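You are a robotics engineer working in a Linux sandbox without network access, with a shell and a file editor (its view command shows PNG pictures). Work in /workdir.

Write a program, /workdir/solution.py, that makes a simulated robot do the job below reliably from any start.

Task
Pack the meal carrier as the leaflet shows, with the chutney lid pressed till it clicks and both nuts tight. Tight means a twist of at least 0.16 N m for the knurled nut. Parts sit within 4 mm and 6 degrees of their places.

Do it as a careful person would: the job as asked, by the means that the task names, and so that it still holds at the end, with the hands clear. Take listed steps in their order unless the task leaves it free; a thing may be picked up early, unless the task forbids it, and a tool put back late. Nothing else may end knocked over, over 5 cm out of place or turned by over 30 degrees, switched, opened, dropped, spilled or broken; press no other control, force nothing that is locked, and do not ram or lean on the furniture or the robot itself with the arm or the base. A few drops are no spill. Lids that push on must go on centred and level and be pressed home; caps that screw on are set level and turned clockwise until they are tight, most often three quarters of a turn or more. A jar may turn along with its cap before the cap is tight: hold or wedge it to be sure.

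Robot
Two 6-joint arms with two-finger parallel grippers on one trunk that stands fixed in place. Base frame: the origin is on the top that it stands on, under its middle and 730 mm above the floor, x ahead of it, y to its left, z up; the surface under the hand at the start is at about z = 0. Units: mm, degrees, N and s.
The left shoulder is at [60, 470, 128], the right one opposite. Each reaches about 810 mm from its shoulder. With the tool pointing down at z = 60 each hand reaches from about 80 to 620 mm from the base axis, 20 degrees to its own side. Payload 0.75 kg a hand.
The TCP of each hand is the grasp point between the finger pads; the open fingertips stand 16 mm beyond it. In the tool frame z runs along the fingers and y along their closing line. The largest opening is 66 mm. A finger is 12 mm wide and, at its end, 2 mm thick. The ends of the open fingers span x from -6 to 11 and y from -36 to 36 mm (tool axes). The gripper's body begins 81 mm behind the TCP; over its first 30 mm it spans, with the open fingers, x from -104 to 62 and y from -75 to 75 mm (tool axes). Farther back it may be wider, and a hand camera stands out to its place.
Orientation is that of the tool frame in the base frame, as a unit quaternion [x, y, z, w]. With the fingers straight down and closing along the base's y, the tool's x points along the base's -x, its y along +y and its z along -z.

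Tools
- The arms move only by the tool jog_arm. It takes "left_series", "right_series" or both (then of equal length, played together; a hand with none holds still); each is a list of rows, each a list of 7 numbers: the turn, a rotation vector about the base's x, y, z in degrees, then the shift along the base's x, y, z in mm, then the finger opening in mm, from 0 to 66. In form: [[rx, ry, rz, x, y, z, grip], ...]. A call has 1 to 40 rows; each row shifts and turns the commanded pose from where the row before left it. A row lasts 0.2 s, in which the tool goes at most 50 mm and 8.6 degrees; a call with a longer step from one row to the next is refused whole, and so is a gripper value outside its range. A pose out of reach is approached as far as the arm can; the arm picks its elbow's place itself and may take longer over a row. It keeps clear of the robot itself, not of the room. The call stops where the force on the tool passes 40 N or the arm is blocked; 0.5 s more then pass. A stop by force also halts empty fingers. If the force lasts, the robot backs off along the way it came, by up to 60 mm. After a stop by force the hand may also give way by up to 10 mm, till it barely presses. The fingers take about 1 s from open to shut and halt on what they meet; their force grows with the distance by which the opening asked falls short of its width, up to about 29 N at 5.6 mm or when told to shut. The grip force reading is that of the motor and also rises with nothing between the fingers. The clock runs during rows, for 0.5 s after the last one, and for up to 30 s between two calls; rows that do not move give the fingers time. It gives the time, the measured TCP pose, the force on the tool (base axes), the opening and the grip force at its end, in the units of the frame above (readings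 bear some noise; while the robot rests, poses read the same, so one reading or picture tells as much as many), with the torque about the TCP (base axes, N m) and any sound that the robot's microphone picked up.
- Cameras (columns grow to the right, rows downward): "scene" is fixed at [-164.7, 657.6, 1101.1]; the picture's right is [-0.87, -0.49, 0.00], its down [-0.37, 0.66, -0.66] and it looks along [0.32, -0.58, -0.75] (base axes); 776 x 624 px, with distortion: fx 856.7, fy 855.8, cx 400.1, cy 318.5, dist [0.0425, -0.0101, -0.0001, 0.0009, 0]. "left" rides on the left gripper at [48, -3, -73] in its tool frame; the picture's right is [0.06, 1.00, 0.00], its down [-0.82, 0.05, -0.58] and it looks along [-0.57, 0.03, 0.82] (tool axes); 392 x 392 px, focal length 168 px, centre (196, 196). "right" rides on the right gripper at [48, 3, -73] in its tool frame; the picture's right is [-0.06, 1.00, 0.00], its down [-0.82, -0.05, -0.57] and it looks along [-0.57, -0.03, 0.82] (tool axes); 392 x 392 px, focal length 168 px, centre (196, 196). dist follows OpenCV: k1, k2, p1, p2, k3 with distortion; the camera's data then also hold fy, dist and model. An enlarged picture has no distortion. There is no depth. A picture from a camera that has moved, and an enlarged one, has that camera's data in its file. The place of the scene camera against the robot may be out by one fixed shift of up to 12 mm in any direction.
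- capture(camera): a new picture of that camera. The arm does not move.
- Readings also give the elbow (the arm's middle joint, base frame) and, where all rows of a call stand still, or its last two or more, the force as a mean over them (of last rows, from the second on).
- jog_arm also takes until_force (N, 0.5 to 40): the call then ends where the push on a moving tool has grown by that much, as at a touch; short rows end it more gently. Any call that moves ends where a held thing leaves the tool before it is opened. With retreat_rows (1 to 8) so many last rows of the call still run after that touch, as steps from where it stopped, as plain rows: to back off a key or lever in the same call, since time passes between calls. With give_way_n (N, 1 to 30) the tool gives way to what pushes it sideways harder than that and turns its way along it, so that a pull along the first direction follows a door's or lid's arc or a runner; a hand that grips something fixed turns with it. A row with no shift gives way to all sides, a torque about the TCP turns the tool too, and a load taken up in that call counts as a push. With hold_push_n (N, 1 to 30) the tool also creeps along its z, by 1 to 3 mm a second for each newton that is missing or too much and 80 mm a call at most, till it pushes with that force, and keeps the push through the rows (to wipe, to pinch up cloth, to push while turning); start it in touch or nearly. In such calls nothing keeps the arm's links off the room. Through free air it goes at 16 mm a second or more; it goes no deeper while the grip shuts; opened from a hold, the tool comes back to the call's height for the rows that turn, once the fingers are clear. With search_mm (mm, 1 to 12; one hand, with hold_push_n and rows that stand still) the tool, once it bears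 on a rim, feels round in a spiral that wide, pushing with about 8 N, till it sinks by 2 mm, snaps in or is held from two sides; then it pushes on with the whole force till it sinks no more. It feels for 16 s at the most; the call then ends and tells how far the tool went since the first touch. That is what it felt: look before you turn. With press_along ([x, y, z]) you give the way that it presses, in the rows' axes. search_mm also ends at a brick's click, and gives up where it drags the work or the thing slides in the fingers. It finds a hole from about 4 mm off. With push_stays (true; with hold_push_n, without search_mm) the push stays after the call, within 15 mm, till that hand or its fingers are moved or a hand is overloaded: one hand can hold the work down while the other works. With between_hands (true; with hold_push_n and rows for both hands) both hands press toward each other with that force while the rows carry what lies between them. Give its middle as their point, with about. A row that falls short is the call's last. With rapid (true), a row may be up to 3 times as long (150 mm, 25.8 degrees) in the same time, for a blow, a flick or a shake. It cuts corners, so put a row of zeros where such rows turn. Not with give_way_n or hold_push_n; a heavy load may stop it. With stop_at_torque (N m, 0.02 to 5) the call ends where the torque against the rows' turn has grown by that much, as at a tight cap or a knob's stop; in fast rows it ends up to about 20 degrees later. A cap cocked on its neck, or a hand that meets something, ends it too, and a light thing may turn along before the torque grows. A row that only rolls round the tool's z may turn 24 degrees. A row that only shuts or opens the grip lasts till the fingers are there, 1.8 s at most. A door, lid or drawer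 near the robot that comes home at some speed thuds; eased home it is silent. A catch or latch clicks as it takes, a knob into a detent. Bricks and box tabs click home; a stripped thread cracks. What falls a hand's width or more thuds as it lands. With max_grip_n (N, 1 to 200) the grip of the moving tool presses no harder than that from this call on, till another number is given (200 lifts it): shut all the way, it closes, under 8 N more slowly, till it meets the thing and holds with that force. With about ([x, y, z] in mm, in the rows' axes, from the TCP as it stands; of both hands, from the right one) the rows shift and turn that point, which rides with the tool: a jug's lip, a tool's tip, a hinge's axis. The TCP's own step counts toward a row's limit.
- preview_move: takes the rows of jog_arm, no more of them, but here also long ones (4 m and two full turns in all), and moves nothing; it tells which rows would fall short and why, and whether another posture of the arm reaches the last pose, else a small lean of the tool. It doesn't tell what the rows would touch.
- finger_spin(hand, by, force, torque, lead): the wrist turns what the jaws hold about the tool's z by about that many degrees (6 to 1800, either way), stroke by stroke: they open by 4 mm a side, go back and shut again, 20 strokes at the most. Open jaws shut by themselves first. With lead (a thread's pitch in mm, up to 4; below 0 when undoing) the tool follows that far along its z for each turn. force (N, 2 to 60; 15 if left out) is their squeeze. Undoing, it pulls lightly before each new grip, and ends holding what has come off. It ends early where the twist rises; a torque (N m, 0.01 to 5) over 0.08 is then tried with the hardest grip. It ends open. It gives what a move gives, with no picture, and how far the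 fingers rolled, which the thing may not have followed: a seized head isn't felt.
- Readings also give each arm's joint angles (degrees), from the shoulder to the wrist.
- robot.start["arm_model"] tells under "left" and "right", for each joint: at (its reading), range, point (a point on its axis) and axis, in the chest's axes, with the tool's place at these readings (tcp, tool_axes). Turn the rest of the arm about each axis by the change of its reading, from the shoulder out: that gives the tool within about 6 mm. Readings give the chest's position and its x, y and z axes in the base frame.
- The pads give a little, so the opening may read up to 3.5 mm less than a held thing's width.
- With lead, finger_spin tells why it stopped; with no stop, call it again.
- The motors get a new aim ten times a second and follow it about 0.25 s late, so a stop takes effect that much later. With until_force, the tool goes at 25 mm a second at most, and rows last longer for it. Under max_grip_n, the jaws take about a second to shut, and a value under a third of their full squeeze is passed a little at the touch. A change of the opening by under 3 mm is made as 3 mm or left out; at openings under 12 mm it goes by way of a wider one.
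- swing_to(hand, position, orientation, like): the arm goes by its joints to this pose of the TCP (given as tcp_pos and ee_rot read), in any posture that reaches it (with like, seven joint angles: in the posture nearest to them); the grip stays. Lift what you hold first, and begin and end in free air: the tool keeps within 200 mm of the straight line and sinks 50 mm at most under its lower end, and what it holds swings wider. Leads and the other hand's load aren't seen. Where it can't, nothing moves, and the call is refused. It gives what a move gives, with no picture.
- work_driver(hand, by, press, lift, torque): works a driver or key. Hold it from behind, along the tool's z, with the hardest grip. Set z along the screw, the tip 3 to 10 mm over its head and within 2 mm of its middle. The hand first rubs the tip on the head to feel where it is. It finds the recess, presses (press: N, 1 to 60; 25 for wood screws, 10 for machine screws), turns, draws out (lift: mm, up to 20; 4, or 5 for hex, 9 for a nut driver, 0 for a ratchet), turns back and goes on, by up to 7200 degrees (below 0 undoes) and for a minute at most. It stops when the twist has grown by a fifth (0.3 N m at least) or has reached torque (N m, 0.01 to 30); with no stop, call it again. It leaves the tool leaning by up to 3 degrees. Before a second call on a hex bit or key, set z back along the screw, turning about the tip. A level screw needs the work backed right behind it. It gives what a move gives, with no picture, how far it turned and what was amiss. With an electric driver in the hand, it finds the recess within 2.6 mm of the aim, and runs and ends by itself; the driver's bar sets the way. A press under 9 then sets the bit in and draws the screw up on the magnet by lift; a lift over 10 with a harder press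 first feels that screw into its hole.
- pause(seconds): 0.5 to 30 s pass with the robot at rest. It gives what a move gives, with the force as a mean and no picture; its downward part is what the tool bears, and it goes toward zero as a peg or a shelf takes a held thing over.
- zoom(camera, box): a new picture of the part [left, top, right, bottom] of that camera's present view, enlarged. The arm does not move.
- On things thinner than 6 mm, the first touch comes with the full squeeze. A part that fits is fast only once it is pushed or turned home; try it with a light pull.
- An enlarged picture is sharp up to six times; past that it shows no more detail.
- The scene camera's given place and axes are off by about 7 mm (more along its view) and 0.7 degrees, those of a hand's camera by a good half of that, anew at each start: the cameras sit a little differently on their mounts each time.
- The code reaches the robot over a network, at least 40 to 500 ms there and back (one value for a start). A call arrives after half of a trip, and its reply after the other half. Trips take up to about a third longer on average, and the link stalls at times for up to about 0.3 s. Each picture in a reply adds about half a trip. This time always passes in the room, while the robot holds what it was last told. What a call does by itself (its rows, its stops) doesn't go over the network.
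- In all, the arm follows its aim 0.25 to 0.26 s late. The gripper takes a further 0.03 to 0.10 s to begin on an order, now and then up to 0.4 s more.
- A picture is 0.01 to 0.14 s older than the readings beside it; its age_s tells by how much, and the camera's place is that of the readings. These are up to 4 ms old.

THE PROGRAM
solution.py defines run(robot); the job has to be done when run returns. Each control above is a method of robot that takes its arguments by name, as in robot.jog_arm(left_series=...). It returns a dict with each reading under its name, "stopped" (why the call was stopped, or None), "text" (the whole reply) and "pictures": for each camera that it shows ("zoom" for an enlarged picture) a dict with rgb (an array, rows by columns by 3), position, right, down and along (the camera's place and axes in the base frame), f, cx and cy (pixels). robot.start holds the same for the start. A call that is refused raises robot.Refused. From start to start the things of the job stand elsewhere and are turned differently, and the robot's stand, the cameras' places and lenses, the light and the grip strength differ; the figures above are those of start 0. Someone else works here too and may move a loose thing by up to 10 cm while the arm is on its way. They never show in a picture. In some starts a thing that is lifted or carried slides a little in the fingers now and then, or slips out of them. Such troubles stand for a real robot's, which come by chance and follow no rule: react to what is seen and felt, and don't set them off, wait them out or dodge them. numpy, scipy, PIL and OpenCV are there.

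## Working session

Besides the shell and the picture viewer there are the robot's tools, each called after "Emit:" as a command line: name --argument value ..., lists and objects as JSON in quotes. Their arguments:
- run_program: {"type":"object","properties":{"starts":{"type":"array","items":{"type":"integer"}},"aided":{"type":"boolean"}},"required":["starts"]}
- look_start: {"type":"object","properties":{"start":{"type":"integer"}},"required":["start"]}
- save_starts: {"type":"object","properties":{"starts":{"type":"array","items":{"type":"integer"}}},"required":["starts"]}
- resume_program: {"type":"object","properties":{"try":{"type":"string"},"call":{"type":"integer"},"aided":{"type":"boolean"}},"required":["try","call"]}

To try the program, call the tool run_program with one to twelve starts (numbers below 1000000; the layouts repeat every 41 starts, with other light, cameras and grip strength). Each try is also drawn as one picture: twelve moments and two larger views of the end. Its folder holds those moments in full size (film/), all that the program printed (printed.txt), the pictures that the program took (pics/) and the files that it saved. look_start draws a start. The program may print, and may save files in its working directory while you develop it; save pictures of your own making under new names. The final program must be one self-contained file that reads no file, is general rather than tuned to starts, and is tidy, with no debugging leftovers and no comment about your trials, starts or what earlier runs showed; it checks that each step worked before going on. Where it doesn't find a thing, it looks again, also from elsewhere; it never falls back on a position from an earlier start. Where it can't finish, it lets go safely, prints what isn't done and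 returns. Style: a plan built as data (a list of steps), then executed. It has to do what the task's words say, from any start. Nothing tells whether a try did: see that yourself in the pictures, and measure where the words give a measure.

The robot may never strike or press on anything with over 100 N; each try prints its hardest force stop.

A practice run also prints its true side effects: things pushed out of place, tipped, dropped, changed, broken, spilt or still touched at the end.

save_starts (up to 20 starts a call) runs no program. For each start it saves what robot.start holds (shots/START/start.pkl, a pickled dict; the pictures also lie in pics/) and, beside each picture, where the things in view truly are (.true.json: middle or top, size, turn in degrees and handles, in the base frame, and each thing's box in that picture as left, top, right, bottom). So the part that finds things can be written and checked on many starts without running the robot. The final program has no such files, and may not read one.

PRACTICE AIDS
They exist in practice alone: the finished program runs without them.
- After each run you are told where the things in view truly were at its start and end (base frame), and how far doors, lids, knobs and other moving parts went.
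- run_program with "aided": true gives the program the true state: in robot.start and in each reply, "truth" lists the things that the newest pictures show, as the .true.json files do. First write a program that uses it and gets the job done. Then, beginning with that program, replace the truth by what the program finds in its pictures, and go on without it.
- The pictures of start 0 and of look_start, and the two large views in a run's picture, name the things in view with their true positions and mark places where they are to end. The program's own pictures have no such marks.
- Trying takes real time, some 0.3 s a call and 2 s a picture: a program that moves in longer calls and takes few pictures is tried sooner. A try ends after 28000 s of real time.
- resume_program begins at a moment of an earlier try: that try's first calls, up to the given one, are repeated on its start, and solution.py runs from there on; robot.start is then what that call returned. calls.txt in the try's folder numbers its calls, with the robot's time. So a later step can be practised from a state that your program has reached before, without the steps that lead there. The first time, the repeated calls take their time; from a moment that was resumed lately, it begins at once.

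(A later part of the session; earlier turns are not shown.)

```bash
cd /workdir && cat src/60_job.py
```

```text
# ---------------------------------------------------------------- the job

def outline(parts):
    return np.vstack([part.outline() for part in parts])


def raised(T, height):
    """The pose lifted to at least this height."""
    return shift(z=max(0, height - T[2, 3])) @ T


def gripper_points(gap):
    """Points on the lower faces of the gripper, in the tool's frame."""
    fingers = [(x, side * (gap / 2 + y), z) for side in (1, -1)
               for z, front, back, thick in ((16, -2, 9, 2), (0, -7, 12, 8), (-15, -13, 15, 14), (-30, -18, 18, 20))
               for x in (front, back) for y in (0, thick)]
    rail = [(x, y, -62) for x in (-20, 20) for y in range(-75, 76, 15)]
    camera = [(x, y, -59) for x in (34, 62) for y in (-15, 15)]
    return np.array(fingers + rail + camera + [(x, y, -81) for x in range(-104, 63, 15) for y in (-35, 0, 35)])


def crowding(tool, gap, obstacles):
    """From 0, where the gripper has room round it and on its way down, to 1, where it would touch an obstacle."""
    gaps = apply(tool, gripper_points(gap))[:, None] - obstacles
    gaps[..., 2] = np.maximum(gaps[..., 2], 0)
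    return max(0, 1 - norm(gaps, axis=2).min(initial=15) / 15)


def levelled(carrier):
    """The carrier's pose without its apparent tilt, true at the height of its lid."""
    return upright(apply(carrier, 130 * Z) - 130 * Z, yaw_of(carrier))


def guides(part):
    """The points of a part that have to meet their places: its two holes, or else its foot."""
    return np.array([(*rod, EAR * ("tin" in part.kind)) for rod in RODS] if part.kind in THREADED else [(0, 0, 0)])


def offset(part, seat):
    """How far the part's guides lie to the side of their places."""
    return norm((apply(part.pose, guides(part)) - apply(seat, guides(part)))[:, :2], axis=1).max()


def seated(part, step):
    """Whether the part, in the carrier's frame, sits in its place."""
    return norm(part.pose[:3, 3] - step.seat) < 3.8 and tilt_of(part.pose) < 5.5


class Packer:
    def __init__(self, robot):
        self.robot = robot
        self.arms = {side: Arm(robot, side) for side in ("left", "right")}
        self.loose = {"left": {}, "right": {}}  # parts by name, in the base frame as each arm sees it
        self.packed = {}  # parts by name, in the carrier's frame
        self.bench = {}  # a spot on each tray that is free once its two largest parts are packed

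    def other(self, arm):
        return self.arms["left" if arm.side == "right" else "right"]

    # -- seeing

    def neighbours(self, arm, part):
        """The other parts, in the base frame as this arm sees it."""
        return [each for each in self.loose[arm.side].values() if each is not part] + \
               [each.at(arm.carrier @ each.pose) for name, each in self.packed.items() if name != part.name]

    def locate(self, arm, part):
        """Corrects a loose part's pose from a close look; tells whether it is there."""
        before, group = part.pose, with_stand(part)
        view = arm.look(part.outline())
        freedoms = [Freedom(group, part.pose[:3, 3], (0.3, 0.3, 4), (4, 4, 1.5))]
        if part.kind == "spoon":
            freedoms.append(Freedom([part], apply(part.pose, 15 * Z), (1, 1, 0)))
        if fitted([view], group, freedoms, self.neighbours(arm, part)).quality() < SEEN:
            part.pose = before
            return False
        if tilt_of(part.pose) < 1 and part.kind != "spoon":
            part.pose = upright(part.pose[:3, 3], yaw_of(part.pose))
        return True

    def sighting(self, arm, views, guess, others):
        """Searches the views for a part that lies in a given way; tells how well it fits in an enlarged picture."""
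        if not detect(views, guess, others, arm.sign):
            return 0
        close = [arm.look(guess.outline(), 30)]
        if not search(close, guess, around(guess.pose, 20), others):
            return 0
        level, group = guess.pose, with_stand(guess)
        quality = Fit(close, group, [Freedom(group, level[:3, 3], 2, 1.5)], others).solve().quality()
        if tilt_of(guess.pose) < 2.5:
            guess.pose = level
        return quality - 0.04 * (guess.kind in FALLS)

    def seek(self, arm, part):
        """Looks for a part that is not where it was, upright or fallen, from there and from elsewhere."""
        arm.opening, views, others = OPEN, [], self.neighbours(arm, part)
        kinds = [part.upright_kind] + [kind for kind, fall in FALLS.items() if fall.kind == part.upright_kind]
        for post in [arm.eased(raised(arm.pose, CLEAR)), *SURVEY[arm.side]]:
            self.travel(arm, post)
            views.append(arm.look())
            guesses = [Part(part.name, kind=kind) for kind in kinds]
            qualities = [self.sighting(arm, views, guess, others) for guess in guesses]
            if max(qualities) > SEEN + 0.05:
                best = guesses[np.argmax(qualities)]
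                part.become(best.kind)
                part.pose = best.pose
                return
        raise Trouble(f"the {part.name} was not found")

    def seek_carrier(self, arm):
        """Looks for the carrier round its last place, with an arm that is at its post."""
        stack, old = merged(self.packed.values()), levelled(arm.carrier)
        if search([arm.look()], stack, around(old, 120), [], yaw_of(old) + np.arange(-36, 37, 12)):
            for each in self.arms.values():
                each.carrier = stack.pose @ inv(old) @ each.carrier
            self.travel(arm, self.post(arm))

    def watch(self, arm, part):
        """Measures with both hands' cameras where the carrier stands; gives the part as it lies in its frame."""
        stack, both = [each for name, each in self.packed.items() if name != part.name], (self.other(arm), arm)
        seen = part.at(inv(arm.carrier) @ (arm.pose @ arm.hold if arm.held else part.pose))
        views = [each.look(apply(each.carrier, outline([*stack, seen])), 12) for each in both]
        for each, view in zip(both, views):
            view.pose = inv(levelled(each.carrier)) @ view.pose
        tool, pads = views[1].pose @ inv(arm.mount), None
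        Fingers(arm.width, tool).mask(views[0])
        if arm.held:
            seen.pose, pads = tool @ arm.hold, apply(tool, 12 * Z)
        hidden = arm.held and part.kind == "spoon" and seen.pose[2, 3] < IN_SIGHT - 25
        fit = measure(*views, stack, seen, pads, 0.6 if hidden else 2)
        if fit.quality(view=views[0]) < 0.4:
            self.seek_carrier(both[0])
            raise Trouble("the carrier is not where it was")
        for each, view in zip(both, views):
            each.carrier = each.pose @ each.mount @ inv(view.pose)
        if fit.quality(seen) < 0.4:
            raise Lost(f"the {part.name} is not where it was expected")
        part.pose = arm.carrier @ seen.pose
        if arm.held:
            arm.hold = inv(arm.pose) @ part.pose
        return seen

    # -- moving about

    def post(self, arm):
        """Where an idle hand watches the carrier from."""
        x, y = (225, -40) if arm.carrier is None else arm.carrier[:2, 3]
        return arm.eased(hand((x, y + 160 * arm.sign, 270), -90 * arm.sign, 40))

    def travel(self, arm, goal):
        """Takes the empty hand to goal, over the top of everything."""
        if norm(difference(goal, arm.pose)[3:5]) < 25:
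            return arm.go(goal)
        arm.go(*[arm.eased(raised(end, CLEAR)) for end in (arm.pose, goal) if end[2, 3] < CLEAR - 10], goal)

    def withdraw(self, arm, rise=25):
        """Draws the hand off the carrier and takes it to its post."""
        if arm.pose[2, 3] < CLEAR:
            arm.back_off(rise)
        arm.opening = OPEN
        self.travel(arm, self.post(arm))

    def choose_grip(self, arm, part, seats, grips):
        """The grip with the most room, for the joints and round the gripper, both here and at one of the seats."""
        way = HANDLING[part.kind]
        obstacles = outline(self.neighbours(arm, part))

        def cost(grip, degrees):
            goal = part.pose @ turn(Z, degrees) @ grip
            effort = max(arm.effort(goal), arm.effort(backed(goal, 60)))
            return effort + crowding(goal, way.gap, obstacles) + at_seat[id(grip)]

        at_seat = {id(grip): min(arm.effort(seat @ grip) for seat in seats) for grip in grips}
        grip, degrees = min(((grip, degrees) for grip in grips for degrees in way.turns), key=lambda c: cost(*c))
        part.pose = part.pose @ turn(Z, degrees)
        return grip

    # -- handling

    def holds(self, arm, part):
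        return abs(arm.width - HANDLING[part.kind].width) < (1.6 if "tin" in part.kind else 2.5)

    def approach(self, arm, part, grip):
        """Brings the open fingers round the part, looking on the way; tells whether it stayed in its place."""
        arm.opening = OPEN
        self.travel(arm, arm.eased(raised(backed(part.pose @ grip, 60), 200 if part.kind == "frame" else 150)))
        if not self.locate(arm, part):
            return False
        arm.opening = HANDLING[part.kind].gap
        for rise, leeway in ((35, 8), (0, 4)):
            goal = backed(part.pose @ grip, rise)
            arm.reach(goal, 20 if rise else 10, 2 if rise else 1.2)
            if not self.locate(arm, part) or norm(difference(backed(part.pose @ grip, rise), goal)[3:]) > leeway:
                arm.back_off(45 - rise)
                return False
        arm.reach(part.pose @ grip, 10, 1.2)
        return True

    def pick(self, arm, part, seats, grips=None):
        """Grips the part so that it can go to one of the seats (base frame); tells whether it is held."""
        way = HANDLING[part.kind]
        if self.approach(arm, part, self.choose_grip(arm, part, seats, grips or way.grips)):
            arm.source, arm.hold = arm.pose, inv(arm.pose) @ part.pose
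            arm.grip(0, way.force)
            if self.holds(arm, part):
                arm.held = part
                return True
            arm.grip(way.gap)
            arm.back_off(45)
        return False

    def set_right(self, arm, part):
        """Turns a fallen part back and sets it down on the bench, where it settles when the fingers open."""
        tipped = turn(X, -FALLS[part.kind].roll)
        tipped = shift(z=-part.at(tipped).outline()[:, 2].min()) @ tipped
        ends = [upright(self.bench[arm.side], yaw) @ tipped for yaw in ROUND]
        if arm.held or self.pick(arm, part, ends):
            obstacles = outline(self.neighbours(arm, part))
            goal = min((end @ inv(arm.hold) for end in ends), key=lambda g: arm.effort(g) + crowding(g, OPEN, obstacles))
            arm.go(raised(arm.pose, 110), raised(goal, 110), shift(z=15) @ goal, pace=15)
            arm.reach(shift(z=1) @ goal, 5, 3)
            self.release(arm)
            arm.grip(min(arm.opening + 25, OPEN))
            arm.back_off(50)

    def fetch(self, arm, part, seats):
        """Picks the part up for one of the seats. A fallen one is first set right on the bench, a spoon in the hand."""
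        for _ in range(6):
            fall = FALLS.get(part.kind)
            if not fall:
                if arm.held or self.pick(arm, part, seats):
                    return
            elif arm.held or fall.kind != "spoon" or norm(part.pose[:3, 3] - self.bench[arm.side]) > 25:
                self.set_right(arm, part)
            elif self.pick(arm, part, [seat @ inv(fall.pose) for seat in seats], SLANTED):
                arm.hold = arm.hold @ fall.pose
                return part.become(fall.kind)
            self.seek(arm, part)
        raise Trouble(f"the {part.name} could not be picked up")

    def release(self, arm):
        """Opens the fingers just clear of the held part."""
        part, arm.held = arm.held, None
        arm.grip(HANDLING[part.kind].width + 9)

    def centre(self, arm, seat, height, within):
        """Brings the held part to this height, with its holes, or its foot, over their places."""
        arm.reach(arm.placing(seat, height), 8, within, apply(arm.hold, guides(arm.held).mean(0)))

    def line_up(self, arm, step, part):
        """Fetches the part and brings it just over its entry; gives the seat that it is to go to."""
        seats, over = [upright(step.seat, degrees) for degrees in step.turns], max(step.carry, IN_SIGHT)
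        self.fetch(arm, part, [arm.carrier @ raised(seat, over) for seat in seats])
        seat = min(seats, key=lambda seat: arm.effort(arm.placing(seat, over)))
        height = arm.placing(seat, step.carry)[2, 3]
        arm.go(raised(arm.pose, min(arm.pose[2, 3] + 35, height)), pace=10)
        arm.go(raised(arm.pose, height), arm.placing(seat, over), pace=25)
        self.watch(arm, part)
        arm.go(arm.placing(seat, step.entry + 14), pace=15)
        for attempt in range(6):
            self.centre(arm, seat, step.entry + 5.5, 0.6 * step.play)
            if offset(self.watch(arm, part), seat) < step.play * (1 + attempt / 8):
                return seat
        raise Trouble(f"the {part.name} could not be lined up")

    def lower(self, arm, seat, height, pace):
        """Slides the held part down to this height; where it catches, eases it back, centres it and tries again."""
        for _ in range(4):
            arm.sink(arm.placing(seat, height), pace)
            seen = self.watch(arm, arm.held).pose
            if seen[2, 3] < height + 5 and tilt_of(seen) < 4.5:
                return self.centre(arm, seat, seen[2, 3], 1.2)
            self.centre(arm, seat, seen[2, 3] + 6 + SPAN * np.radians(tilt_of(seen)), 0.6)
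        raise Trouble(f"the {arm.held.name} caught on something")

    def accept(self, arm, step, part):
        """Takes the open hand away and looks whether the part sits in its place; if so, counts it as packed."""
        self.withdraw(arm)
        seen = self.watch(arm, part)
        if seated(seen, step):
            self.packed[step.part] = seen
            self.loose[arm.side].pop(step.part, None)
        return seated(seen, step)

    def wind(self, arm, yaw, strokes, pace, torque):
        """Turns a nut in strokes of 120 degrees from this yaw, with a light grip; tells whether it came up snug."""
        for _ in range(strokes):
            arm.opening = 0
            snug = arm.roll_to(yaw - 120, pace, max_grip_n=12, stop_at_torque=torque)
            arm.opening = 36
            arm.roll_to(yaw, max_grip_n=200)
            if snug:
                return True
        return False

    def tighten(self, arm):
        """Turns a snug nut on in small steps with the hardest grip; gives the highest twist that was reached."""
        arm.grip(0)
        width, highest = arm.width, 0.0
        for _ in range(14):
            arm.roll(3)
            torque = arm.torque()
            highest = max(highest, torque)
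            if torque > TIGHT or torque < highest - 0.06 or arm.width < width - 0.8:
                break
        arm.grip(36)
        return highest

    # -- the actions of the plan

    def survey(self, arm, step):
        """Finds the parts on the arm's side, and calibrates the arm on them."""
        def calibrate():
            found = [*parts.values()]
            freedoms = [Freedom([view], view.eye, 3, 6) for view in views] + [sliding([part], 5, 3) for part in found]
            Fit(views, found, freedoms).refine()
            arm.calibrate(views, found)

        views, parts = [], self.loose[arm.side]
        for post in SURVEY[arm.side]:
            arm.go(post)
            views.append(arm.look())
            if parts:
                fitted(views[-1:], [*parts.values()], [Freedom(views[-1:], arm.pose[:3, 3], 2.5, 5)])
            for part in [Part(name) for name in ON_TRAYS[arm.side] if name not in parts]:
                if part.kind in LANDMARKS and detect(views[-1:], part, [*parts.values()], arm.sign):
                    parts[part.name] = part
            if parts:
                calibrate()
        for name in ON_TRAYS[arm.side]:
            part = parts.get(name, Part(name))
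            if not detect(views, part, self.neighbours(arm, part), arm.sign):
                self.seek(arm, part)
            parts[name] = part
        calibrate()
        self.bench[arm.side] = np.mean([parts[name].pose[:3, 3] for name in ON_TRAYS[arm.side][:2]], axis=0)

    def set_out(self, arm, step):
        """Stands the frame between the trays, where both hands reach all of it."""
        frame = self.loose[arm.side][step.part]
        self.travel(self.other(arm), self.post(self.other(arm)))
        low = 105 + max(part.pose[1, 3] for part in self.loose["right"].values() if part is not frame)
        high = min(part.pose[1, 3] for part in self.loose["left"].values()) - 138
        place = upright((225, np.clip(-40, low, high) if low < high else (low + high) / 2, 0), 180)
        self.fetch(arm, frame, [place])
        ends = [upright((*end[:2, 3], step.carry), yaw_of(end)) for end in (arm.pose @ arm.hold, place)]
        arm.go(*[blend(*ends, share) @ inv(arm.hold) for share in (0, 0.5, 1)], pace=20)
        arm.reach(shift(z=8) @ place @ inv(arm.hold), 10, 3)
        arm.go(shift(z=-3) @ place @ inv(arm.hold), pace=5)
        frame.pose = upright((*(arm.pose @ arm.hold)[:2, 3], 0), yaw_of(arm.pose @ arm.hold))
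        self.release(arm)
        self.withdraw(arm, 70)
        for each in self.arms.values():
            seen = frame.at(frame.pose)
            freedom = Freedom([seen], frame.pose[:3, 3], (0, 0, 2), (7, 7, 2))
            if fitted([each.look(seen.outline(), 30)], [seen], [freedom]).quality() < 0.45:
                raise Trouble("the frame does not stand where it was put")
            each.carrier = seen.pose
        self.packed[step.part] = frame.at(np.eye(4))
        del self.loose[arm.side][step.part]

    def put_on(self, arm, step):
        """Threads a part onto the rods, or sets it into its ring, pot or tube."""
        part = self.loose[arm.side][step.part]
        seat = self.line_up(arm, step, part)
        floor = step.seat[2] + max(step.aim, 0)
        inside = max(step.entry - 12, floor + 4)
        self.lower(arm, seat, inside, 5)
        for height in np.linspace(inside, floor + 4, int((inside - floor + 32) / 40) + 1)[1:]:
            self.lower(arm, seat, height, 8)
        arm.sink(arm.placing(seat, step.seat[2] + step.aim), 4)
        seen = self.watch(arm, part)
        if seen.pose[2, 3] > floor + 4:
            raise Trouble(f"the {part.name} did not go down to its place")
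        self.release(arm)
        part.pose = shift(z=step.seat[2] - seen.pose[2, 3]) @ part.pose
        if not self.accept(arm, step, part):
            raise Trouble(f"the {part.name} does not sit in its place")

    def press(self, arm, step):
        """Presses the lid home with the shut fingertips, harder each time till it has clicked."""
        lid = Part(step.part, arm.carrier @ self.packed[step.part].pose)

        def goal(rise):
            return hand(lid.pose[:3, 3] + (CAP_TOP + 16 + rise) * Z, yaw_of(arm.carrier)) @ shift(x=-3.5)

        arm.opening = 0
        self.travel(arm, goal(20))
        self.watch(arm, lid)
        arm.reach(goal(3), 8, 1, (0, 0, 16))
        for force in (15, 22, 30):
            arm.jog([np.zeros(6)] * 10, hold_push_n=force)
            clicked = any("snap" in each.heard for each in self.arms.values())
            if clicked:
                break
        if not (self.accept(arm, step, lid) and (clicked or self.packed[step.part].pose[2, 3] < step.seat[2] + 0.8)):
            raise Trouble(f"the {step.part} did not click home")

    def screw_down(self, arm, step):
        """Runs a nut down its thread, slowly at the end, and tightens it against the measured twist."""
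        nut = Part(step.part, arm.carrier @ self.packed[step.part].pose)

        def goal(yaw, rise=0):
            return hand(nut.pose[:3, 3] + (19.5 + rise) * Z, yaw)

        yaw = min((yaw_of(arm.carrier) + 60 + half for half in HALF),
                  key=lambda start: max(arm.effort(goal(start)), arm.effort(goal(start - 120))))
        arm.renew_command()
        arm.opening = 40
        self.travel(arm, goal(yaw, 25))
        self.watch(arm, nut)
        arm.reach(goal(yaw, 14), 8, 1.5)
        snug, needed = False, TIGHT
        for _ in range(16):
            gap = self.watch(arm, nut).pose[2, 3] - step.seat[2]
            snug = snug and gap < 1.8
            arm.reach(goal(yaw) @ shift(x=-2.5 * snug), 5, 0.8, (0, 0, 10))
            if snug:
                torque, needed = self.tighten(arm), max(needed - 0.015, 0.2)
                if torque > needed and self.accept(arm, step, nut):
                    return
                snug = torque > 0.12
            elif gap > 1.6:
                snug = self.wind(arm, yaw, int(min((gap - 1.2) / 0.39, 6)), 23, 0.15)
            else:
                snug = self.wind(arm, yaw, 4, 6, 0.08)
        raise Trouble(f"the {step.part} did not get tight")

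    # -- carrying out the plan

    def clear_hand(self, arm):
        """Opens fingers that hold nothing loose and lifts them off whatever they are at."""
        if arm.held:
            arm.held.pose = arm.pose @ arm.hold
            self.release(arm)
        elif arm.opening == 0:
            arm.grip(min(arm.width + 9, OPEN))
        if arm.pose[2, 3] < CLEAR:
            arm.back_off(40)

    def recover(self, arm, step):
        """After a mishap, clears the hand and finds a part that it has lost; tells whether the step is done even so."""
        if arm.held and self.holds(arm, arm.held):
            return False
        self.clear_hand(arm)
        part = self.loose[arm.side].get(step.part)
        if part is None:
            return False
        last = inv(arm.carrier) @ part.pose if self.packed else None
        if self.packed and norm(last[:2, 3] - step.seat[:2]) < 25:
            for guess in (upright(step.seat, yaw_of(last)), last):
                part.pose = arm.carrier @ guess
                with suppress(Lost):
                    return self.accept(arm, step, part)
        self.seek(arm, part)
        return False

    def perform(self, step):
        """Does one step of the plan, trying again after a mishap; tells whether it is done."""
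        arm, action = self.arms[step.side], getattr(self, step.action.replace(" ", "_"))
        for attempt in range(ATTEMPTS):
            try:
                if not (attempt and self.recover(arm, step)):
                    action(arm, step)
                return True
            except (Trouble, self.robot.Refused) as error:
                print(f"{step.action} {step.part}: {error}")
        return False

    def let_go(self, step):
        """Puts back what the hand still holds, and takes the hand clear."""
        arm = self.arms[step.side]
        with suppress(Trouble, self.robot.Refused):
            if arm.held and self.holds(arm, arm.held):
                height = arm.source[2, 3] + step.carry
                arm.go(raised(arm.pose, height), raised(arm.source, height), arm.source, pace=15)
        with suppress(Trouble, self.robot.Refused):
            self.clear_hand(arm)


def run(robot):
    packer = Packer(robot)
    for index, step in enumerate(PLAN):
        if not packer.perform(step):
            packer.let_go(step)
            print("Not done:", "; ".join(f"{each.action} {each.part}" for each in PLAN[index:]))
            return
    print("The meal carrier is packed.")
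```

```bash
cd /workdir && cat build.sh && ./build.sh dev /tmp/drops.py && timeout 500 python dev/mock.py 2>&1 | tail -15
```

```text
#!/bin/bash
# build.sh final | build.sh dev [extra files]
cd /workdir
if [ "$1" = final ]; then cat src/*.py > solution.py; else shift; cat src/*.py "$@" dev/hooks.py > solution.py; fi
python -c "compile(open('solution.py').read(),'s','exec')"
The meal carrier is packed.
calls 300 time 535
rice tin [-0.  -0.1  8. ]; date tin [-0. -0. 92.]; chutney pot [ 0.1  0.  96. ]; chutney lid [ -0.3  -1.4 118. ]; spoon [ -0. -72.   8.]; lentil tin [ 0. -0. 50.]; carrier lid [0.00e+00 1.00e-01 1.34e+02]; handle [ 1.0e-01 -0.0e+00  1.5e+02]; first nut [-72.   -0.  155.2]; second nut [ 72.    0.  155.2]; frame [-0.  0.  0.]; 
joint extremes [  27.  -33.   37.  -26.   49. -110.] [ 78.  36. 129.  28. 108. 128.] [  14.  -46.   46.  -17.   48. -111.] [ 78.  41. 136.  33. 104. 138.] max step [np.float64(10.0), 'left', 0, array([ 54.,  23.,  56.,  -0., 101.,  53.])]
```

Emit:
run_program --starts '[0,3,6,13,14,15,16,17,18,19]' --aided true

```text
start 0: the program ran to its end; ended at 1702 s after 672 calls; force stops 0; side effects: none; picture: runs/018_start0/film.png
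truly, at the start (base frame, mm): meal carrier frame middle [342.0, -67.0, 84.0], turned -83.0 degrees; rice meal tin middle [240.0, 235.0, 25.0], turned -90.0 degrees; lentil meal tin middle [238.0, -357.0, 25.0], turned -90.0 degrees; date meal tin middle [390.0, 236.0, 25.0], turned -90.0 degrees; chutney pot middle [311.0, 100.0, 17.0], turned -90.0 degrees; meal carrier lid middle [372.0, -356.0, 12.0], turned -90.0 degrees; carrying handle middle [466.0, -341.0, 28.0], turned -90.0 degrees; carrier spoon middle [416.0, 96.0, 67.0], turned -90.0 degrees; chutney lid middle [211.0, 100.0, 12.0], turned -90.0 degrees; knurled nut middle [241.0, -222.0, 12.0], turned -90.0 degrees; knurled nut middle [341.0, -222.0, 12.0], turned -90.0 degrees; meal tin tray middle [315.0, 200.0, 17.0], turned -90.0 degrees; carrier parts tray middle [332.0, -322.0, 6.0], turned -90.0 degrees; meal carrier leaflet middle [632.0, -39.0, 133.0], turned -90.0 degrees
truly, at the end (base frame, mm): meal carrier frame middle [224.0, -31.0, 84.0], turned -179.0 degrees; rice meal tin middle [224.0, -44.0, 26.0], turned 1.0 degrees; lentil meal tin middle [224.0, -45.0, 68.0], turned -180.0 degrees; date meal tin middle [224.0, -45.0, 110.0], turned 1.0 degrees; meal carrier lid middle [224.0, -45.0, 139.0], turned 0.0 degrees; carrying handle middle [224.0, -45.0, 171.0], turned -179.0 degrees; carrier spoon middle [398.0, 60.0, 16.0], turned -5.0 degrees; knurled nut middle [153.0, -46.0, 160.0], turned -141.0 degrees; knurled nut middle [296.0, -43.0, 160.0], turned -111.0 degrees; meal tin tray middle [315.0, 200.0, 17.0], turned -90.0 degrees; carrier parts tray middle [332.0, -322.0, 6.0], turned -90.0 degrees
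put on handle: injected
put on spoon: injected
put on spoon: the spoon was not found
put on spoon: the spoon was not found
put on spoon: the spoon was not found
put on spoon: the spoon was not found
put on spoon: the spoon was not found
Not done: put on spoon
calls 672 pics 261 cpu 661

start 3: the program ran to its end; ended at 1152 s after 669 calls; force stops 0; side effects: none; picture: runs/018_start3/film.png
truly, at the start (base frame, mm): meal carrier frame middle [353.0, -90.0, 84.0], turned -86.0 degrees; rice meal tin middle [265.0, 255.0, 25.0], turned -90.0 degrees; lentil meal tin middle [240.0, -371.0, 25.0], turned -92.0 degrees; date meal tin middle [415.0, 255.0, 25.0], turned -90.0 degrees; chutney pot middle [335.0, 120.0, 17.0], turned -90.0 degrees; meal carrier lid middle [374.0, -375.0, 12.0], turned -92.0 degrees; carrying handle middle [469.0, -364.0, 28.0], turned -92.0 degrees; carrier spoon middle [440.0, 115.0, 67.0], turned -90.0 degrees; chutney lid middle [235.0, 120.0, 12.0], turned -90.0 degrees; knurled nut middle [249.0, -236.0, 12.0], turned -92.0 degrees; knurled nut middle [349.0, -239.0, 12.0], turned -92.0 degrees; meal tin tray middle [340.0, 220.0, 17.0], turned -90.0 degrees; carrier parts tray middle [335.0, -339.0, 6.0], turned -92.0 degrees; meal carrier leaflet middle [611.0, -88.0, 133.0], turned -90.0 degrees
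truly, at the end (base frame, mm): meal carrier frame middle [238.0, -35.0, 84.0], turned 179.0 degrees; rice meal tin middle [238.0, -48.0, 26.0], turned -1.0 degrees; lentil meal tin middle [237.0, -49.0, 68.0], turned 179.0 degrees; date meal tin middle [237.0, -49.0, 110.0], turned -1.0 degrees; chutney pot middle [239.0, -49.0, 106.0], turned -61.0 degrees; meal carrier lid middle [238.0, -49.0, 139.0], turned -1.0 degrees; carrying handle middle [237.0, -49.0, 171.0], turned 179.0 degrees; carrier spoon middle [440.0, 115.0, 67.0], turned -90.0 degrees; chutney lid middle [239.0, -50.0, 123.0], turned -121.0 degrees; knurled nut middle [166.0, -48.0, 160.0], turned -136.0 degrees; knurled nut middle [310.0, -50.0, 160.0], turned -114.0 degrees; meal tin tray middle [340.0, 220.0, 17.0], turned -90.0 degrees; carrier parts tray middle [336.0, -338.0, 6.0], turned -92.0 degrees; meal carrier leaflet middle [611.0, -88.0, 133.0], turned -90.0 degrees
put on handle: injected
put on second nut: injected
put on second nut: the second nut does not sit in its place
put on second nut: the second nut does not sit in its place
put on second nut: the second nut does not sit in its place
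put on second nut: the second nut does not sit in its place
put on second nut: the second nut does not sit in its place
Not done: put on second nut; screw down second nut; put on spoon
calls 669 pics 251 cpu 191

start 6: the program ran to its end; ended at 1982 s after 763 calls; force stops 0; side effects: none; picture: runs/018_start6/film.png
truly, at the start (base frame, mm): meal carrier frame middle [360.0, -66.0, 84.0], turned -91.0 degrees; rice meal tin middle [243.0, 245.0, 25.0], turned -84.0 degrees; lentil meal tin middle [244.0, -370.0, 25.0], turned -88.0 degrees; date meal tin middle [392.0, 261.0, 25.0], turned -84.0 degrees; chutney pot middle [327.0, 118.0, 17.0], turned -84.0 degrees; meal carrier lid middle [378.0, -366.0, 12.0], turned -88.0 degrees; carrying handle middle [471.0, -349.0, 28.0], turned -88.0 degrees; carrier spoon middle [432.0, 124.0, 67.0], turned -84.0 degrees; chutney lid middle [227.0, 107.0, 12.0], turned -84.0 degrees; knurled nut middle [244.0, -235.0, 12.0], turned -88.0 degrees; knurled nut middle [344.0, -232.0, 12.0], turned -88.0 degrees; carrier parts tray middle [337.0, -332.0, 6.0], turned -88.0 degrees; meal tin tray middle [321.0, 218.0, 17.0], turned -84.0 degrees; meal carrier leaflet middle [631.0, -45.0, 133.0], turned -89.0 degrees
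truly, at the end (base frame, mm): meal carrier frame middle [213.0, -23.0, 84.0], turned -180.0 degrees; rice meal tin middle [213.0, -36.0, 26.0], turned 0.0 degrees; lentil meal tin middle [213.0, -35.0, 68.0], turned -180.0 degrees; date meal tin middle [213.0, -37.0, 110.0], turned 1.0 degrees; meal carrier lid middle [213.0, -36.0, 139.0], turned 0.0 degrees; carrying handle middle [213.0, -36.0, 171.0], turned -180.0 degrees; carrier spoon middle [460.0, 152.0, 14.0], turned -86.0 degrees; knurled nut middle [141.0, -37.0, 160.0], turned -34.0 degrees; knurled nut middle [285.0, -36.0, 160.0], turned -112.0 degrees; meal tin tray middle [321.0, 218.0, 17.0], turned -84.0 degrees; carrier parts tray middle [337.0, -332.0, 6.0], turned -88.0 degrees
put on second nut: injected
put on spoon: injected
put on spoon: the spoon was not found
put on spoon: the spoon was not found
put on spoon: the spoon was not found
put on spoon: the spoon was not found
put on spoon: the spoon was not found
Not done: put on spoon
calls 763 pics 289 cpu 708

start 13: the program ran to its end; ended at 738 s after 386 calls; force stops 5, the hardest at 58 N; side effects: none; picture: runs/018_start13/film.png
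truly, at the start (base frame, mm): meal carrier frame middle [362.0, -55.0, 84.0], turned -88.0 degrees; rice meal tin middle [275.0, 245.0, 25.0], turned -93.0 degrees; lentil meal tin middle [239.0, -355.0, 25.0], turned -93.0 degrees; date meal tin middle [425.0, 238.0, 25.0], turned -93.0 degrees; chutney pot middle [338.0, 107.0, 17.0], turned -93.0 degrees; meal carrier lid middle [373.0, -362.0, 12.0], turned -93.0 degrees; carrying handle middle [468.0, -352.0, 28.0], turned -93.0 degrees; carrier spoon middle [443.0, 97.0, 67.0], turned -93.0 degrees; chutney lid middle [238.0, 112.0, 12.0], turned -93.0 degrees; knurled nut middle [250.0, -220.0, 12.0], turned -93.0 degrees; knurled nut middle [350.0, -226.0, 12.0], turned -93.0 degrees; meal tin tray middle [348.0, 207.0, 17.0], turned -93.0 degrees; carrier parts tray middle [335.0, -325.0, 6.0], turned -93.0 degrees; meal carrier leaflet middle [630.0, -43.0, 133.0], turned -90.0 degrees
truly, at the end (base frame, mm): meal carrier frame middle [224.0, -25.0, 84.0], turned 180.0 degrees; rice meal tin middle [223.0, -39.0, 26.0], turned 0.0 degrees; lentil meal tin middle [225.0, -37.0, 68.0], turned 180.0 degrees; date meal tin middle [224.0, -33.0, 113.0], turned 0.0 degrees; chutney pot middle [225.0, -33.0, 109.0], turned -64.0 degrees; meal carrier lid middle [223.0, -42.0, 141.0], turned 0.0 degrees; carrying handle middle [223.0, -48.0, 173.0], turned 180.0 degrees; carrier spoon middle [443.0, 97.0, 67.0], turned -93.0 degrees; chutney lid middle [224.0, -40.0, 123.0], turned -126.0 degrees; knurled nut middle [239.0, -104.0, 10.0], turned -65.0 degrees; knurled nut middle [350.0, -226.0, 12.0], turned -93.0 degrees; carrier parts tray middle [335.0, -325.0, 6.0], turned -93.0 degrees; meal tin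 tray middle [348.0, 207.0, 17.0], turned -93.0 degrees; meal carrier leaflet middle [630.0, -43.0, 133.0], turned -90.0 degrees
put on first nut: injected
put on first nut: the right arm was stopped (stopped in row 6 (right hand): the force on the tool passed its limit at 58 N (the readings are from after the stop); the commanded pose is now the measured one)
put on first nut: the right arm was stopped (stopped in row 9 (right hand): the force on the tool passed its limit at 46 N (the readings are from after the stop); the commanded pose is now the measured one)
put on first nut: the right arm was stopped (stopped in row 9 (right hand): the force on the tool passed its limit at 45 N (the readings are from after the stop); the commanded pose is now the measured one)
put on first nut: the right arm was stopped (stopped in row 8 (right hand): the force on the tool passed its limit at 47 N (the readings are from after the stop); the commanded pose is now the measured one)
put on first nut: the right arm was stopped (stopped in row 9 (right hand): the force on the tool passed its limit at 44 N (the readings are from after the stop); the commanded pose is now the measured one)
Not done: put on first nut; screw down first nut; put on second nut; screw down second nut; put on spoon
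calls 386 pics 160 cpu 123

start 14: the program ran to its end; ended at 1268 s after 640 calls; force stops 0; side effects: none; picture: runs/018_start14/film.png
truly, at the start (base frame, mm): meal carrier frame middle [350.0, -2.0, 84.0], turned -84.0 degrees; rice meal tin middle [257.0, 289.0, 25.0], turned -88.0 degrees; lentil meal tin middle [246.0, -304.0, 25.0], turned -92.0 degrees; date meal tin middle [407.0, 295.0, 25.0], turned -88.0 degrees; chutney pot middle [332.0, 157.0, 17.0], turned -88.0 degrees; meal carrier lid middle [380.0, -309.0, 12.0], turned -92.0 degrees; carrying handle middle [474.0, -298.0, 28.0], turned -92.0 degrees; carrier spoon middle [437.0, 156.0, 67.0], turned -88.0 degrees; chutney lid middle [232.0, 153.0, 12.0], turned -88.0 degrees; knurled nut middle [255.0, -169.0, 12.0], turned -92.0 degrees; knurled nut middle [355.0, -173.0, 12.0], turned -92.0 degrees; meal tin tray middle [333.0, 257.0, 17.0], turned -88.0 degrees; meal carrier leaflet middle [622.0, -17.0, 133.0], turned -89.0 degrees; carrier parts tray middle [341.0, -272.0, 6.0], turned -92.0 degrees
truly, at the end (base frame, mm): meal carrier frame middle [226.0, -28.0, 84.0], turned -179.0 degrees; rice meal tin middle [226.0, -40.0, 26.0], turned 1.0 degrees; lentil meal tin middle [226.0, -41.0, 68.0], turned -179.0 degrees; date meal tin middle [226.0, -41.0, 110.0], turned 1.0 degrees; meal carrier lid middle [225.0, -41.0, 139.0], turned 1.0 degrees; carrying handle middle [226.0, -42.0, 171.0], turned -179.0 degrees; carrier spoon middle [225.0, 31.0, 68.0], turned -177.0 degrees; knurled nut middle [298.0, -40.0, 160.0], turned -85.0 degrees; knurled nut middle [154.0, -42.0, 160.0], turned -165.0 degrees; carrier parts tray middle [341.0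, -272.0, 6.0], turned -92.0 degrees; meal tin tray middle [333.0, 257.0, 17.0], turned -88.0 degrees
put on chutney lid: injected
put on handle: injected
The meal carrier is packed.
calls 640 pics 218 cpu 155

start 15: the program ran to its end; ended at 1102 s after 636 calls; force stops 0; side effects: none; picture: runs/018_start15/film.png
truly, at the start (base frame, mm): meal carrier frame middle [352.0, -59.0, 84.0], turned -84.0 degrees; rice meal tin middle [238.0, 240.0, 25.0], turned -81.0 degrees; lentil meal tin middle [235.0, -356.0, 25.0], turned -95.0 degrees; date meal tin middle [386.0, 263.0, 25.0], turned -81.0 degrees; chutney pot middle [327.0, 117.0, 17.0], turned -81.0 degrees; meal carrier lid middle [369.0, -367.0, 12.0], turned -95.0 degrees; carrying handle middle [464.0, -359.0, 28.0], turned -95.0 degrees; carrier spoon middle [432.0, 128.0, 67.0], turned -81.0 degrees; chutney lid middle [229.0, 102.0, 12.0], turned -81.0 degrees; knurled nut middle [250.0, -222.0, 12.0], turned -95.0 degrees; knurled nut middle [350.0, -230.0, 12.0], turned -95.0 degrees; meal tin tray middle [317.0, 217.0, 17.0], turned -81.0 degrees; carrier parts tray middle [332.0, -329.0, 6.0], turned -95.0 degrees; meal carrier leaflet middle [627.0, -35.0, 133.0], turned -88.0 degrees
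truly, at the end (base frame, mm): meal carrier frame middle [226.0, -31.0, 84.0], turned 180.0 degrees; rice meal tin middle [225.0, -42.0, 26.0], turned 0.0 degrees; lentil meal tin middle [226.0, -44.0, 68.0], turned 179.0 degrees; date meal tin middle [225.0, -45.0, 110.0], turned -1.0 degrees; meal carrier lid middle [226.0, -43.0, 139.0], turned -1.0 degrees; carrying handle middle [225.0, -45.0, 171.0], turned 180.0 degrees; carrier spoon middle [226.0, 29.0, 68.0], turned 179.0 degrees; knurled nut middle [153.0, -44.0, 160.0], turned -145.0 degrees; knurled nut middle [297.0, -45.0, 160.0], turned -175.0 degrees; meal tin tray middle [317.0, 217.0, 17.0], turned -81.0 degrees; carrier parts tray middle [332.0, -329.0, 6.0], turned -95.0 degrees
put on chutney lid: injected
The meal carrier is packed.
calls 636 pics 216 cpu 150

start 16: the program ran to its end; ended at 753 s after 349 calls; force stops 0; side effects: none; picture: runs/018_start16/film.png
truly, at the start (base frame, mm): meal carrier frame middle [354.0, -59.0, 84.0], turned -74.0 degrees; rice meal tin middle [263.0, 237.0, 25.0], turned -88.0 degrees; lentil meal tin middle [230.0, -375.0, 25.0], turned -91.0 degrees; date meal tin middle [413.0, 242.0, 25.0], turned -88.0 degrees; chutney pot middle [338.0, 105.0, 17.0], turned -88.0 degrees; meal carrier lid middle [364.0, -377.0, 12.0], turned -91.0 degrees; carrying handle middle [458.0, -364.0, 28.0], turned -91.0 degrees; carrier spoon middle [443.0, 103.0, 67.0], turned -88.0 degrees; chutney lid middle [238.0, 101.0, 12.0], turned -88.0 degrees; knurled nut middle [237.0, -240.0, 12.0], turned -91.0 degrees; knurled nut middle [337.0, -242.0, 12.0], turned -91.0 degrees; meal tin tray middle [340.0, 205.0, 17.0], turned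 -88.0 degrees; carrier parts tray middle [325.0, -342.0, 6.0], turned -91.0 degrees; meal carrier leaflet middle [632.0, -53.0, 133.0], turned -90.0 degrees
truly, at the end (base frame, mm): meal carrier frame middle [230.0, -33.0, 84.0], turned 179.0 degrees; rice meal tin middle [231.0, -46.0, 26.0], turned -1.0 degrees; lentil meal tin middle [230.0, -46.0, 68.0], turned 180.0 degrees; date meal tin middle [230.0, -45.0, 110.0], turned -1.0 degrees; chutney pot middle [223.0, -18.0, 121.0], turned 6.0 degrees; meal carrier lid middle [364.0, -377.0, 12.0], turned -91.0 degrees; carrying handle middle [458.0, -364.0, 28.0], turned -91.0 degrees; carrier spoon middle [443.0, 103.0, 67.0], turned -88.0 degrees; chutney lid middle [205.0, -51.0, 112.0], turned -1.0 degrees; knurled nut middle [337.0, -242.0, 12.0], turned -91.0 degrees; carrier parts tray middle [325.0, -342.0, 6.0], turned -91.0 degrees; meal tin tray middle [340.0, 205.0, 17.0], turned -88.0 degrees
put on chutney lid: injected
press chutney lid: the chutney lid did not click home
press chutney lid: the chutney lid did not click home
press chutney lid: the chutney lid did not click home
press chutney lid: the chutney lid did not click home
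press chutney lid: the chutney lid did not click home
press chutney lid: the chutney lid is not where it was expected
Not done: press chutney lid; put on carrier lid; put on handle; put on first nut; screw down first nut; put on second nut; screw down second nut; put on spoon
calls 349 pics 122 cpu 109

start 17: the program ran to its end; ended at 1167 s after 627 calls; force stops 0; side effects: none; picture: runs/018_start17/film.png
truly, at the start (base frame, mm): meal carrier frame middle [365.0, -76.0, 84.0], turned -92.0 degrees; rice meal tin middle [239.0, 240.0, 25.0], turned -83.0 degrees; lentil meal tin middle [237.0, -374.0, 25.0], turned -92.0 degrees; date meal tin middle [387.0, 258.0, 25.0], turned -83.0 degrees; chutney pot middle [324.0, 114.0, 17.0], turned -83.0 degrees; meal carrier lid middle [371.0, -377.0, 12.0], turned -92.0 degrees; carrying handle middle [466.0, -365.0, 28.0], turned -92.0 degrees; carrier spoon middle [429.0, 122.0, 67.0], turned -83.0 degrees; chutney lid middle [225.0, 103.0, 12.0], turned -83.0 degrees; knurled nut middle [245.0, -239.0, 12.0], turned -92.0 degrees; knurled nut middle [345.0, -242.0, 12.0], turned -92.0 degrees; carrier parts tray middle [332.0, -341.0, 6.0], turned -92.0 degrees; meal tin tray middle [317.0, 214.0, 17.0], turned -83.0 degrees; meal carrier leaflet middle [624.0, -72.0, 133.0], turned -88.0 degrees
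truly, at the end (base frame, mm): meal carrier frame middle [227.0, -29.0, 84.0], turned -178.0 degrees; rice meal tin middle [227.0, -43.0, 26.0], turned 2.0 degrees; lentil meal tin middle [229.0, -41.0, 68.0], turned -178.0 degrees; date meal tin middle [228.0, -42.0, 110.0], turned 2.0 degrees; meal carrier lid middle [227.0, -43.0, 139.0], turned 2.0 degrees; carrying handle middle [227.0, -43.0, 171.0], turned -178.0 degrees; carrier spoon middle [225.0, 30.0, 68.0], turned 178.0 degrees; knurled nut middle [300.0, -40.0, 160.0], turned -139.0 degrees; knurled nut middle [156.0, -45.0, 160.0], turned -110.0 degrees; meal tin tray middle [317.0, 214.0, 17.0], turned -83.0 degrees; carrier parts tray middle [332.0, -341.0, 6.0], turned -92.0 degrees; meal carrier leaflet middle [624.0, -72.0, 133.0], turned -88.0 degrees
put on date tin: the left arm was stopped (stopped in row 7 (left hand): the held thing left the tool; the commanded pose is now the measured one)
put on chutney pot: injected
put on carrier lid: injected
The meal carrier is packed.
calls 627 pics 214 cpu 154

start 18: the program ran to its end; ended at 1098 s after 623 calls; force stops 0; side effects: none; picture: runs/018_start18/film.png
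truly, at the start (base frame, mm): meal carrier frame middle [376.0, -69.0, 84.0], turned -70.0 degrees; rice meal tin middle [232.0, 242.0, 25.0], turned -81.0 degrees; lentil meal tin middle [248.0, -374.0, 25.0], turned -88.0 degrees; date meal tin middle [381.0, 265.0, 25.0], turned -81.0 degrees; chutney pot middle [323.0, 119.0, 17.0], turned -81.0 degrees; meal carrier lid middle [382.0, -369.0, 12.0], turned -88.0 degrees; carrying handle middle [475.0, -349.0, 28.0], turned -88.0 degrees; carrier spoon middle [427.0, 130.0, 67.0], turned -81.0 degrees; chutney lid middle [224.0, 104.0, 12.0], turned -81.0 degrees; knurled nut middle [246.0, -239.0, 12.0], turned -88.0 degrees; knurled nut middle [346.0, -235.0, 12.0], turned -88.0 degrees; meal tin tray middle [312.0, 219.0, 17.0], turned -81.0 degrees; meal carrier leaflet middle [617.0, -70.0, 133.0], turned -90.0 degrees; carrier parts tray middle [340.0, -335.0, 6.0], turned -88.0 degrees
truly, at the end (base frame, mm): meal carrier frame middle [221.0, -29.0, 84.0], turned 180.0 degrees; rice meal tin middle [220.0, -41.0, 26.0], turned 0.0 degrees; lentil meal tin middle [221.0, -42.0, 68.0], turned 179.0 degrees; date meal tin middle [220.0, -43.0, 110.0], turned 0.0 degrees; meal carrier lid middle [221.0, -42.0, 139.0], turned 0.0 degrees; carrying handle middle [220.0, -43.0, 171.0], turned 180.0 degrees; carrier spoon middle [220.0, 30.0, 68.0], turned 177.0 degrees; knurled nut middle [293.0, -43.0, 160.0], turned -155.0 degrees; knurled nut middle [149.0, -42.0, 160.0], turned -101.0 degrees; meal tin tray middle [312.0, 219.0, 17.0], turned -81.0 degrees; carrier parts tray middle [340.0, -335.0, 6.0], turned -88.0 degrees
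set out frame: the right arm was stopped (stopped in row 14 (right hand): the held thing left the tool; the commanded pose is now the measured one)
The meal carrier is packed.
calls 623 pics 208 cpu 155

start 19: the program ran to its end; ended at 1250 s after 599 calls; force stops 0; side effects: none; picture: runs/018_start19/film.png
truly, at the start (base frame, mm): meal carrier frame middle [357.0, -75.0, 84.0], turned -87.0 degrees; rice meal tin middle [253.0, 233.0, 25.0], turned -86.0 degrees; lentil meal tin middle [244.0, -374.0, 25.0], turned -87.0 degrees; date meal tin middle [402.0, 244.0, 25.0], turned -86.0 degrees; chutney pot middle [332.0, 103.0, 17.0], turned -86.0 degrees; meal carrier lid middle [378.0, -366.0, 12.0], turned -87.0 degrees; carrying handle middle [471.0, -346.0, 28.0], turned -87.0 degrees; carrier spoon middle [437.0, 106.0, 67.0], turned -86.0 degrees; chutney lid middle [232.0, 96.0, 12.0], turned -86.0 degrees; knurled nut middle [241.0, -239.0, 12.0], turned -87.0 degrees; knurled nut middle [341.0, -233.0, 12.0], turned -87.0 degrees; meal tin tray middle [330.0, 203.0, 17.0], turned -86.0 degrees; carrier parts tray middle [336.0, -333.0, 6.0], turned -87.0 degrees; meal carrier leaflet middle [620.0, -35.0, 133.0], turned -91.0 degrees
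truly, at the end (base frame, mm): meal carrier frame middle [226.0, -33.0, 84.0], turned 180.0 degrees; rice meal tin middle [225.0, -45.0, 26.0], turned 0.0 degrees; lentil meal tin middle [226.0, -47.0, 68.0], turned 180.0 degrees; date meal tin middle [226.0, -46.0, 110.0], turned 0.0 degrees; meal carrier lid middle [228.0, -46.0, 139.0], turned 0.0 degrees; carrying handle middle [227.0, -46.0, 171.0], turned -180.0 degrees; carrier spoon middle [227.0, 26.0, 68.0], turned 179.0 degrees; knurled nut middle [154.0, -46.0, 160.0], turned -137.0 degrees; knurled nut middle [298.0, -47.0, 160.0], turned -106.0 degrees; meal tin tray middle [330.0, 204.0, 17.0], turned -86.0 degrees; carrier parts tray middle [336.0, -333.0, 6.0], turned -87.0 degrees
The meal carrier is packed.
calls 599 pics 201 cpu 153
```

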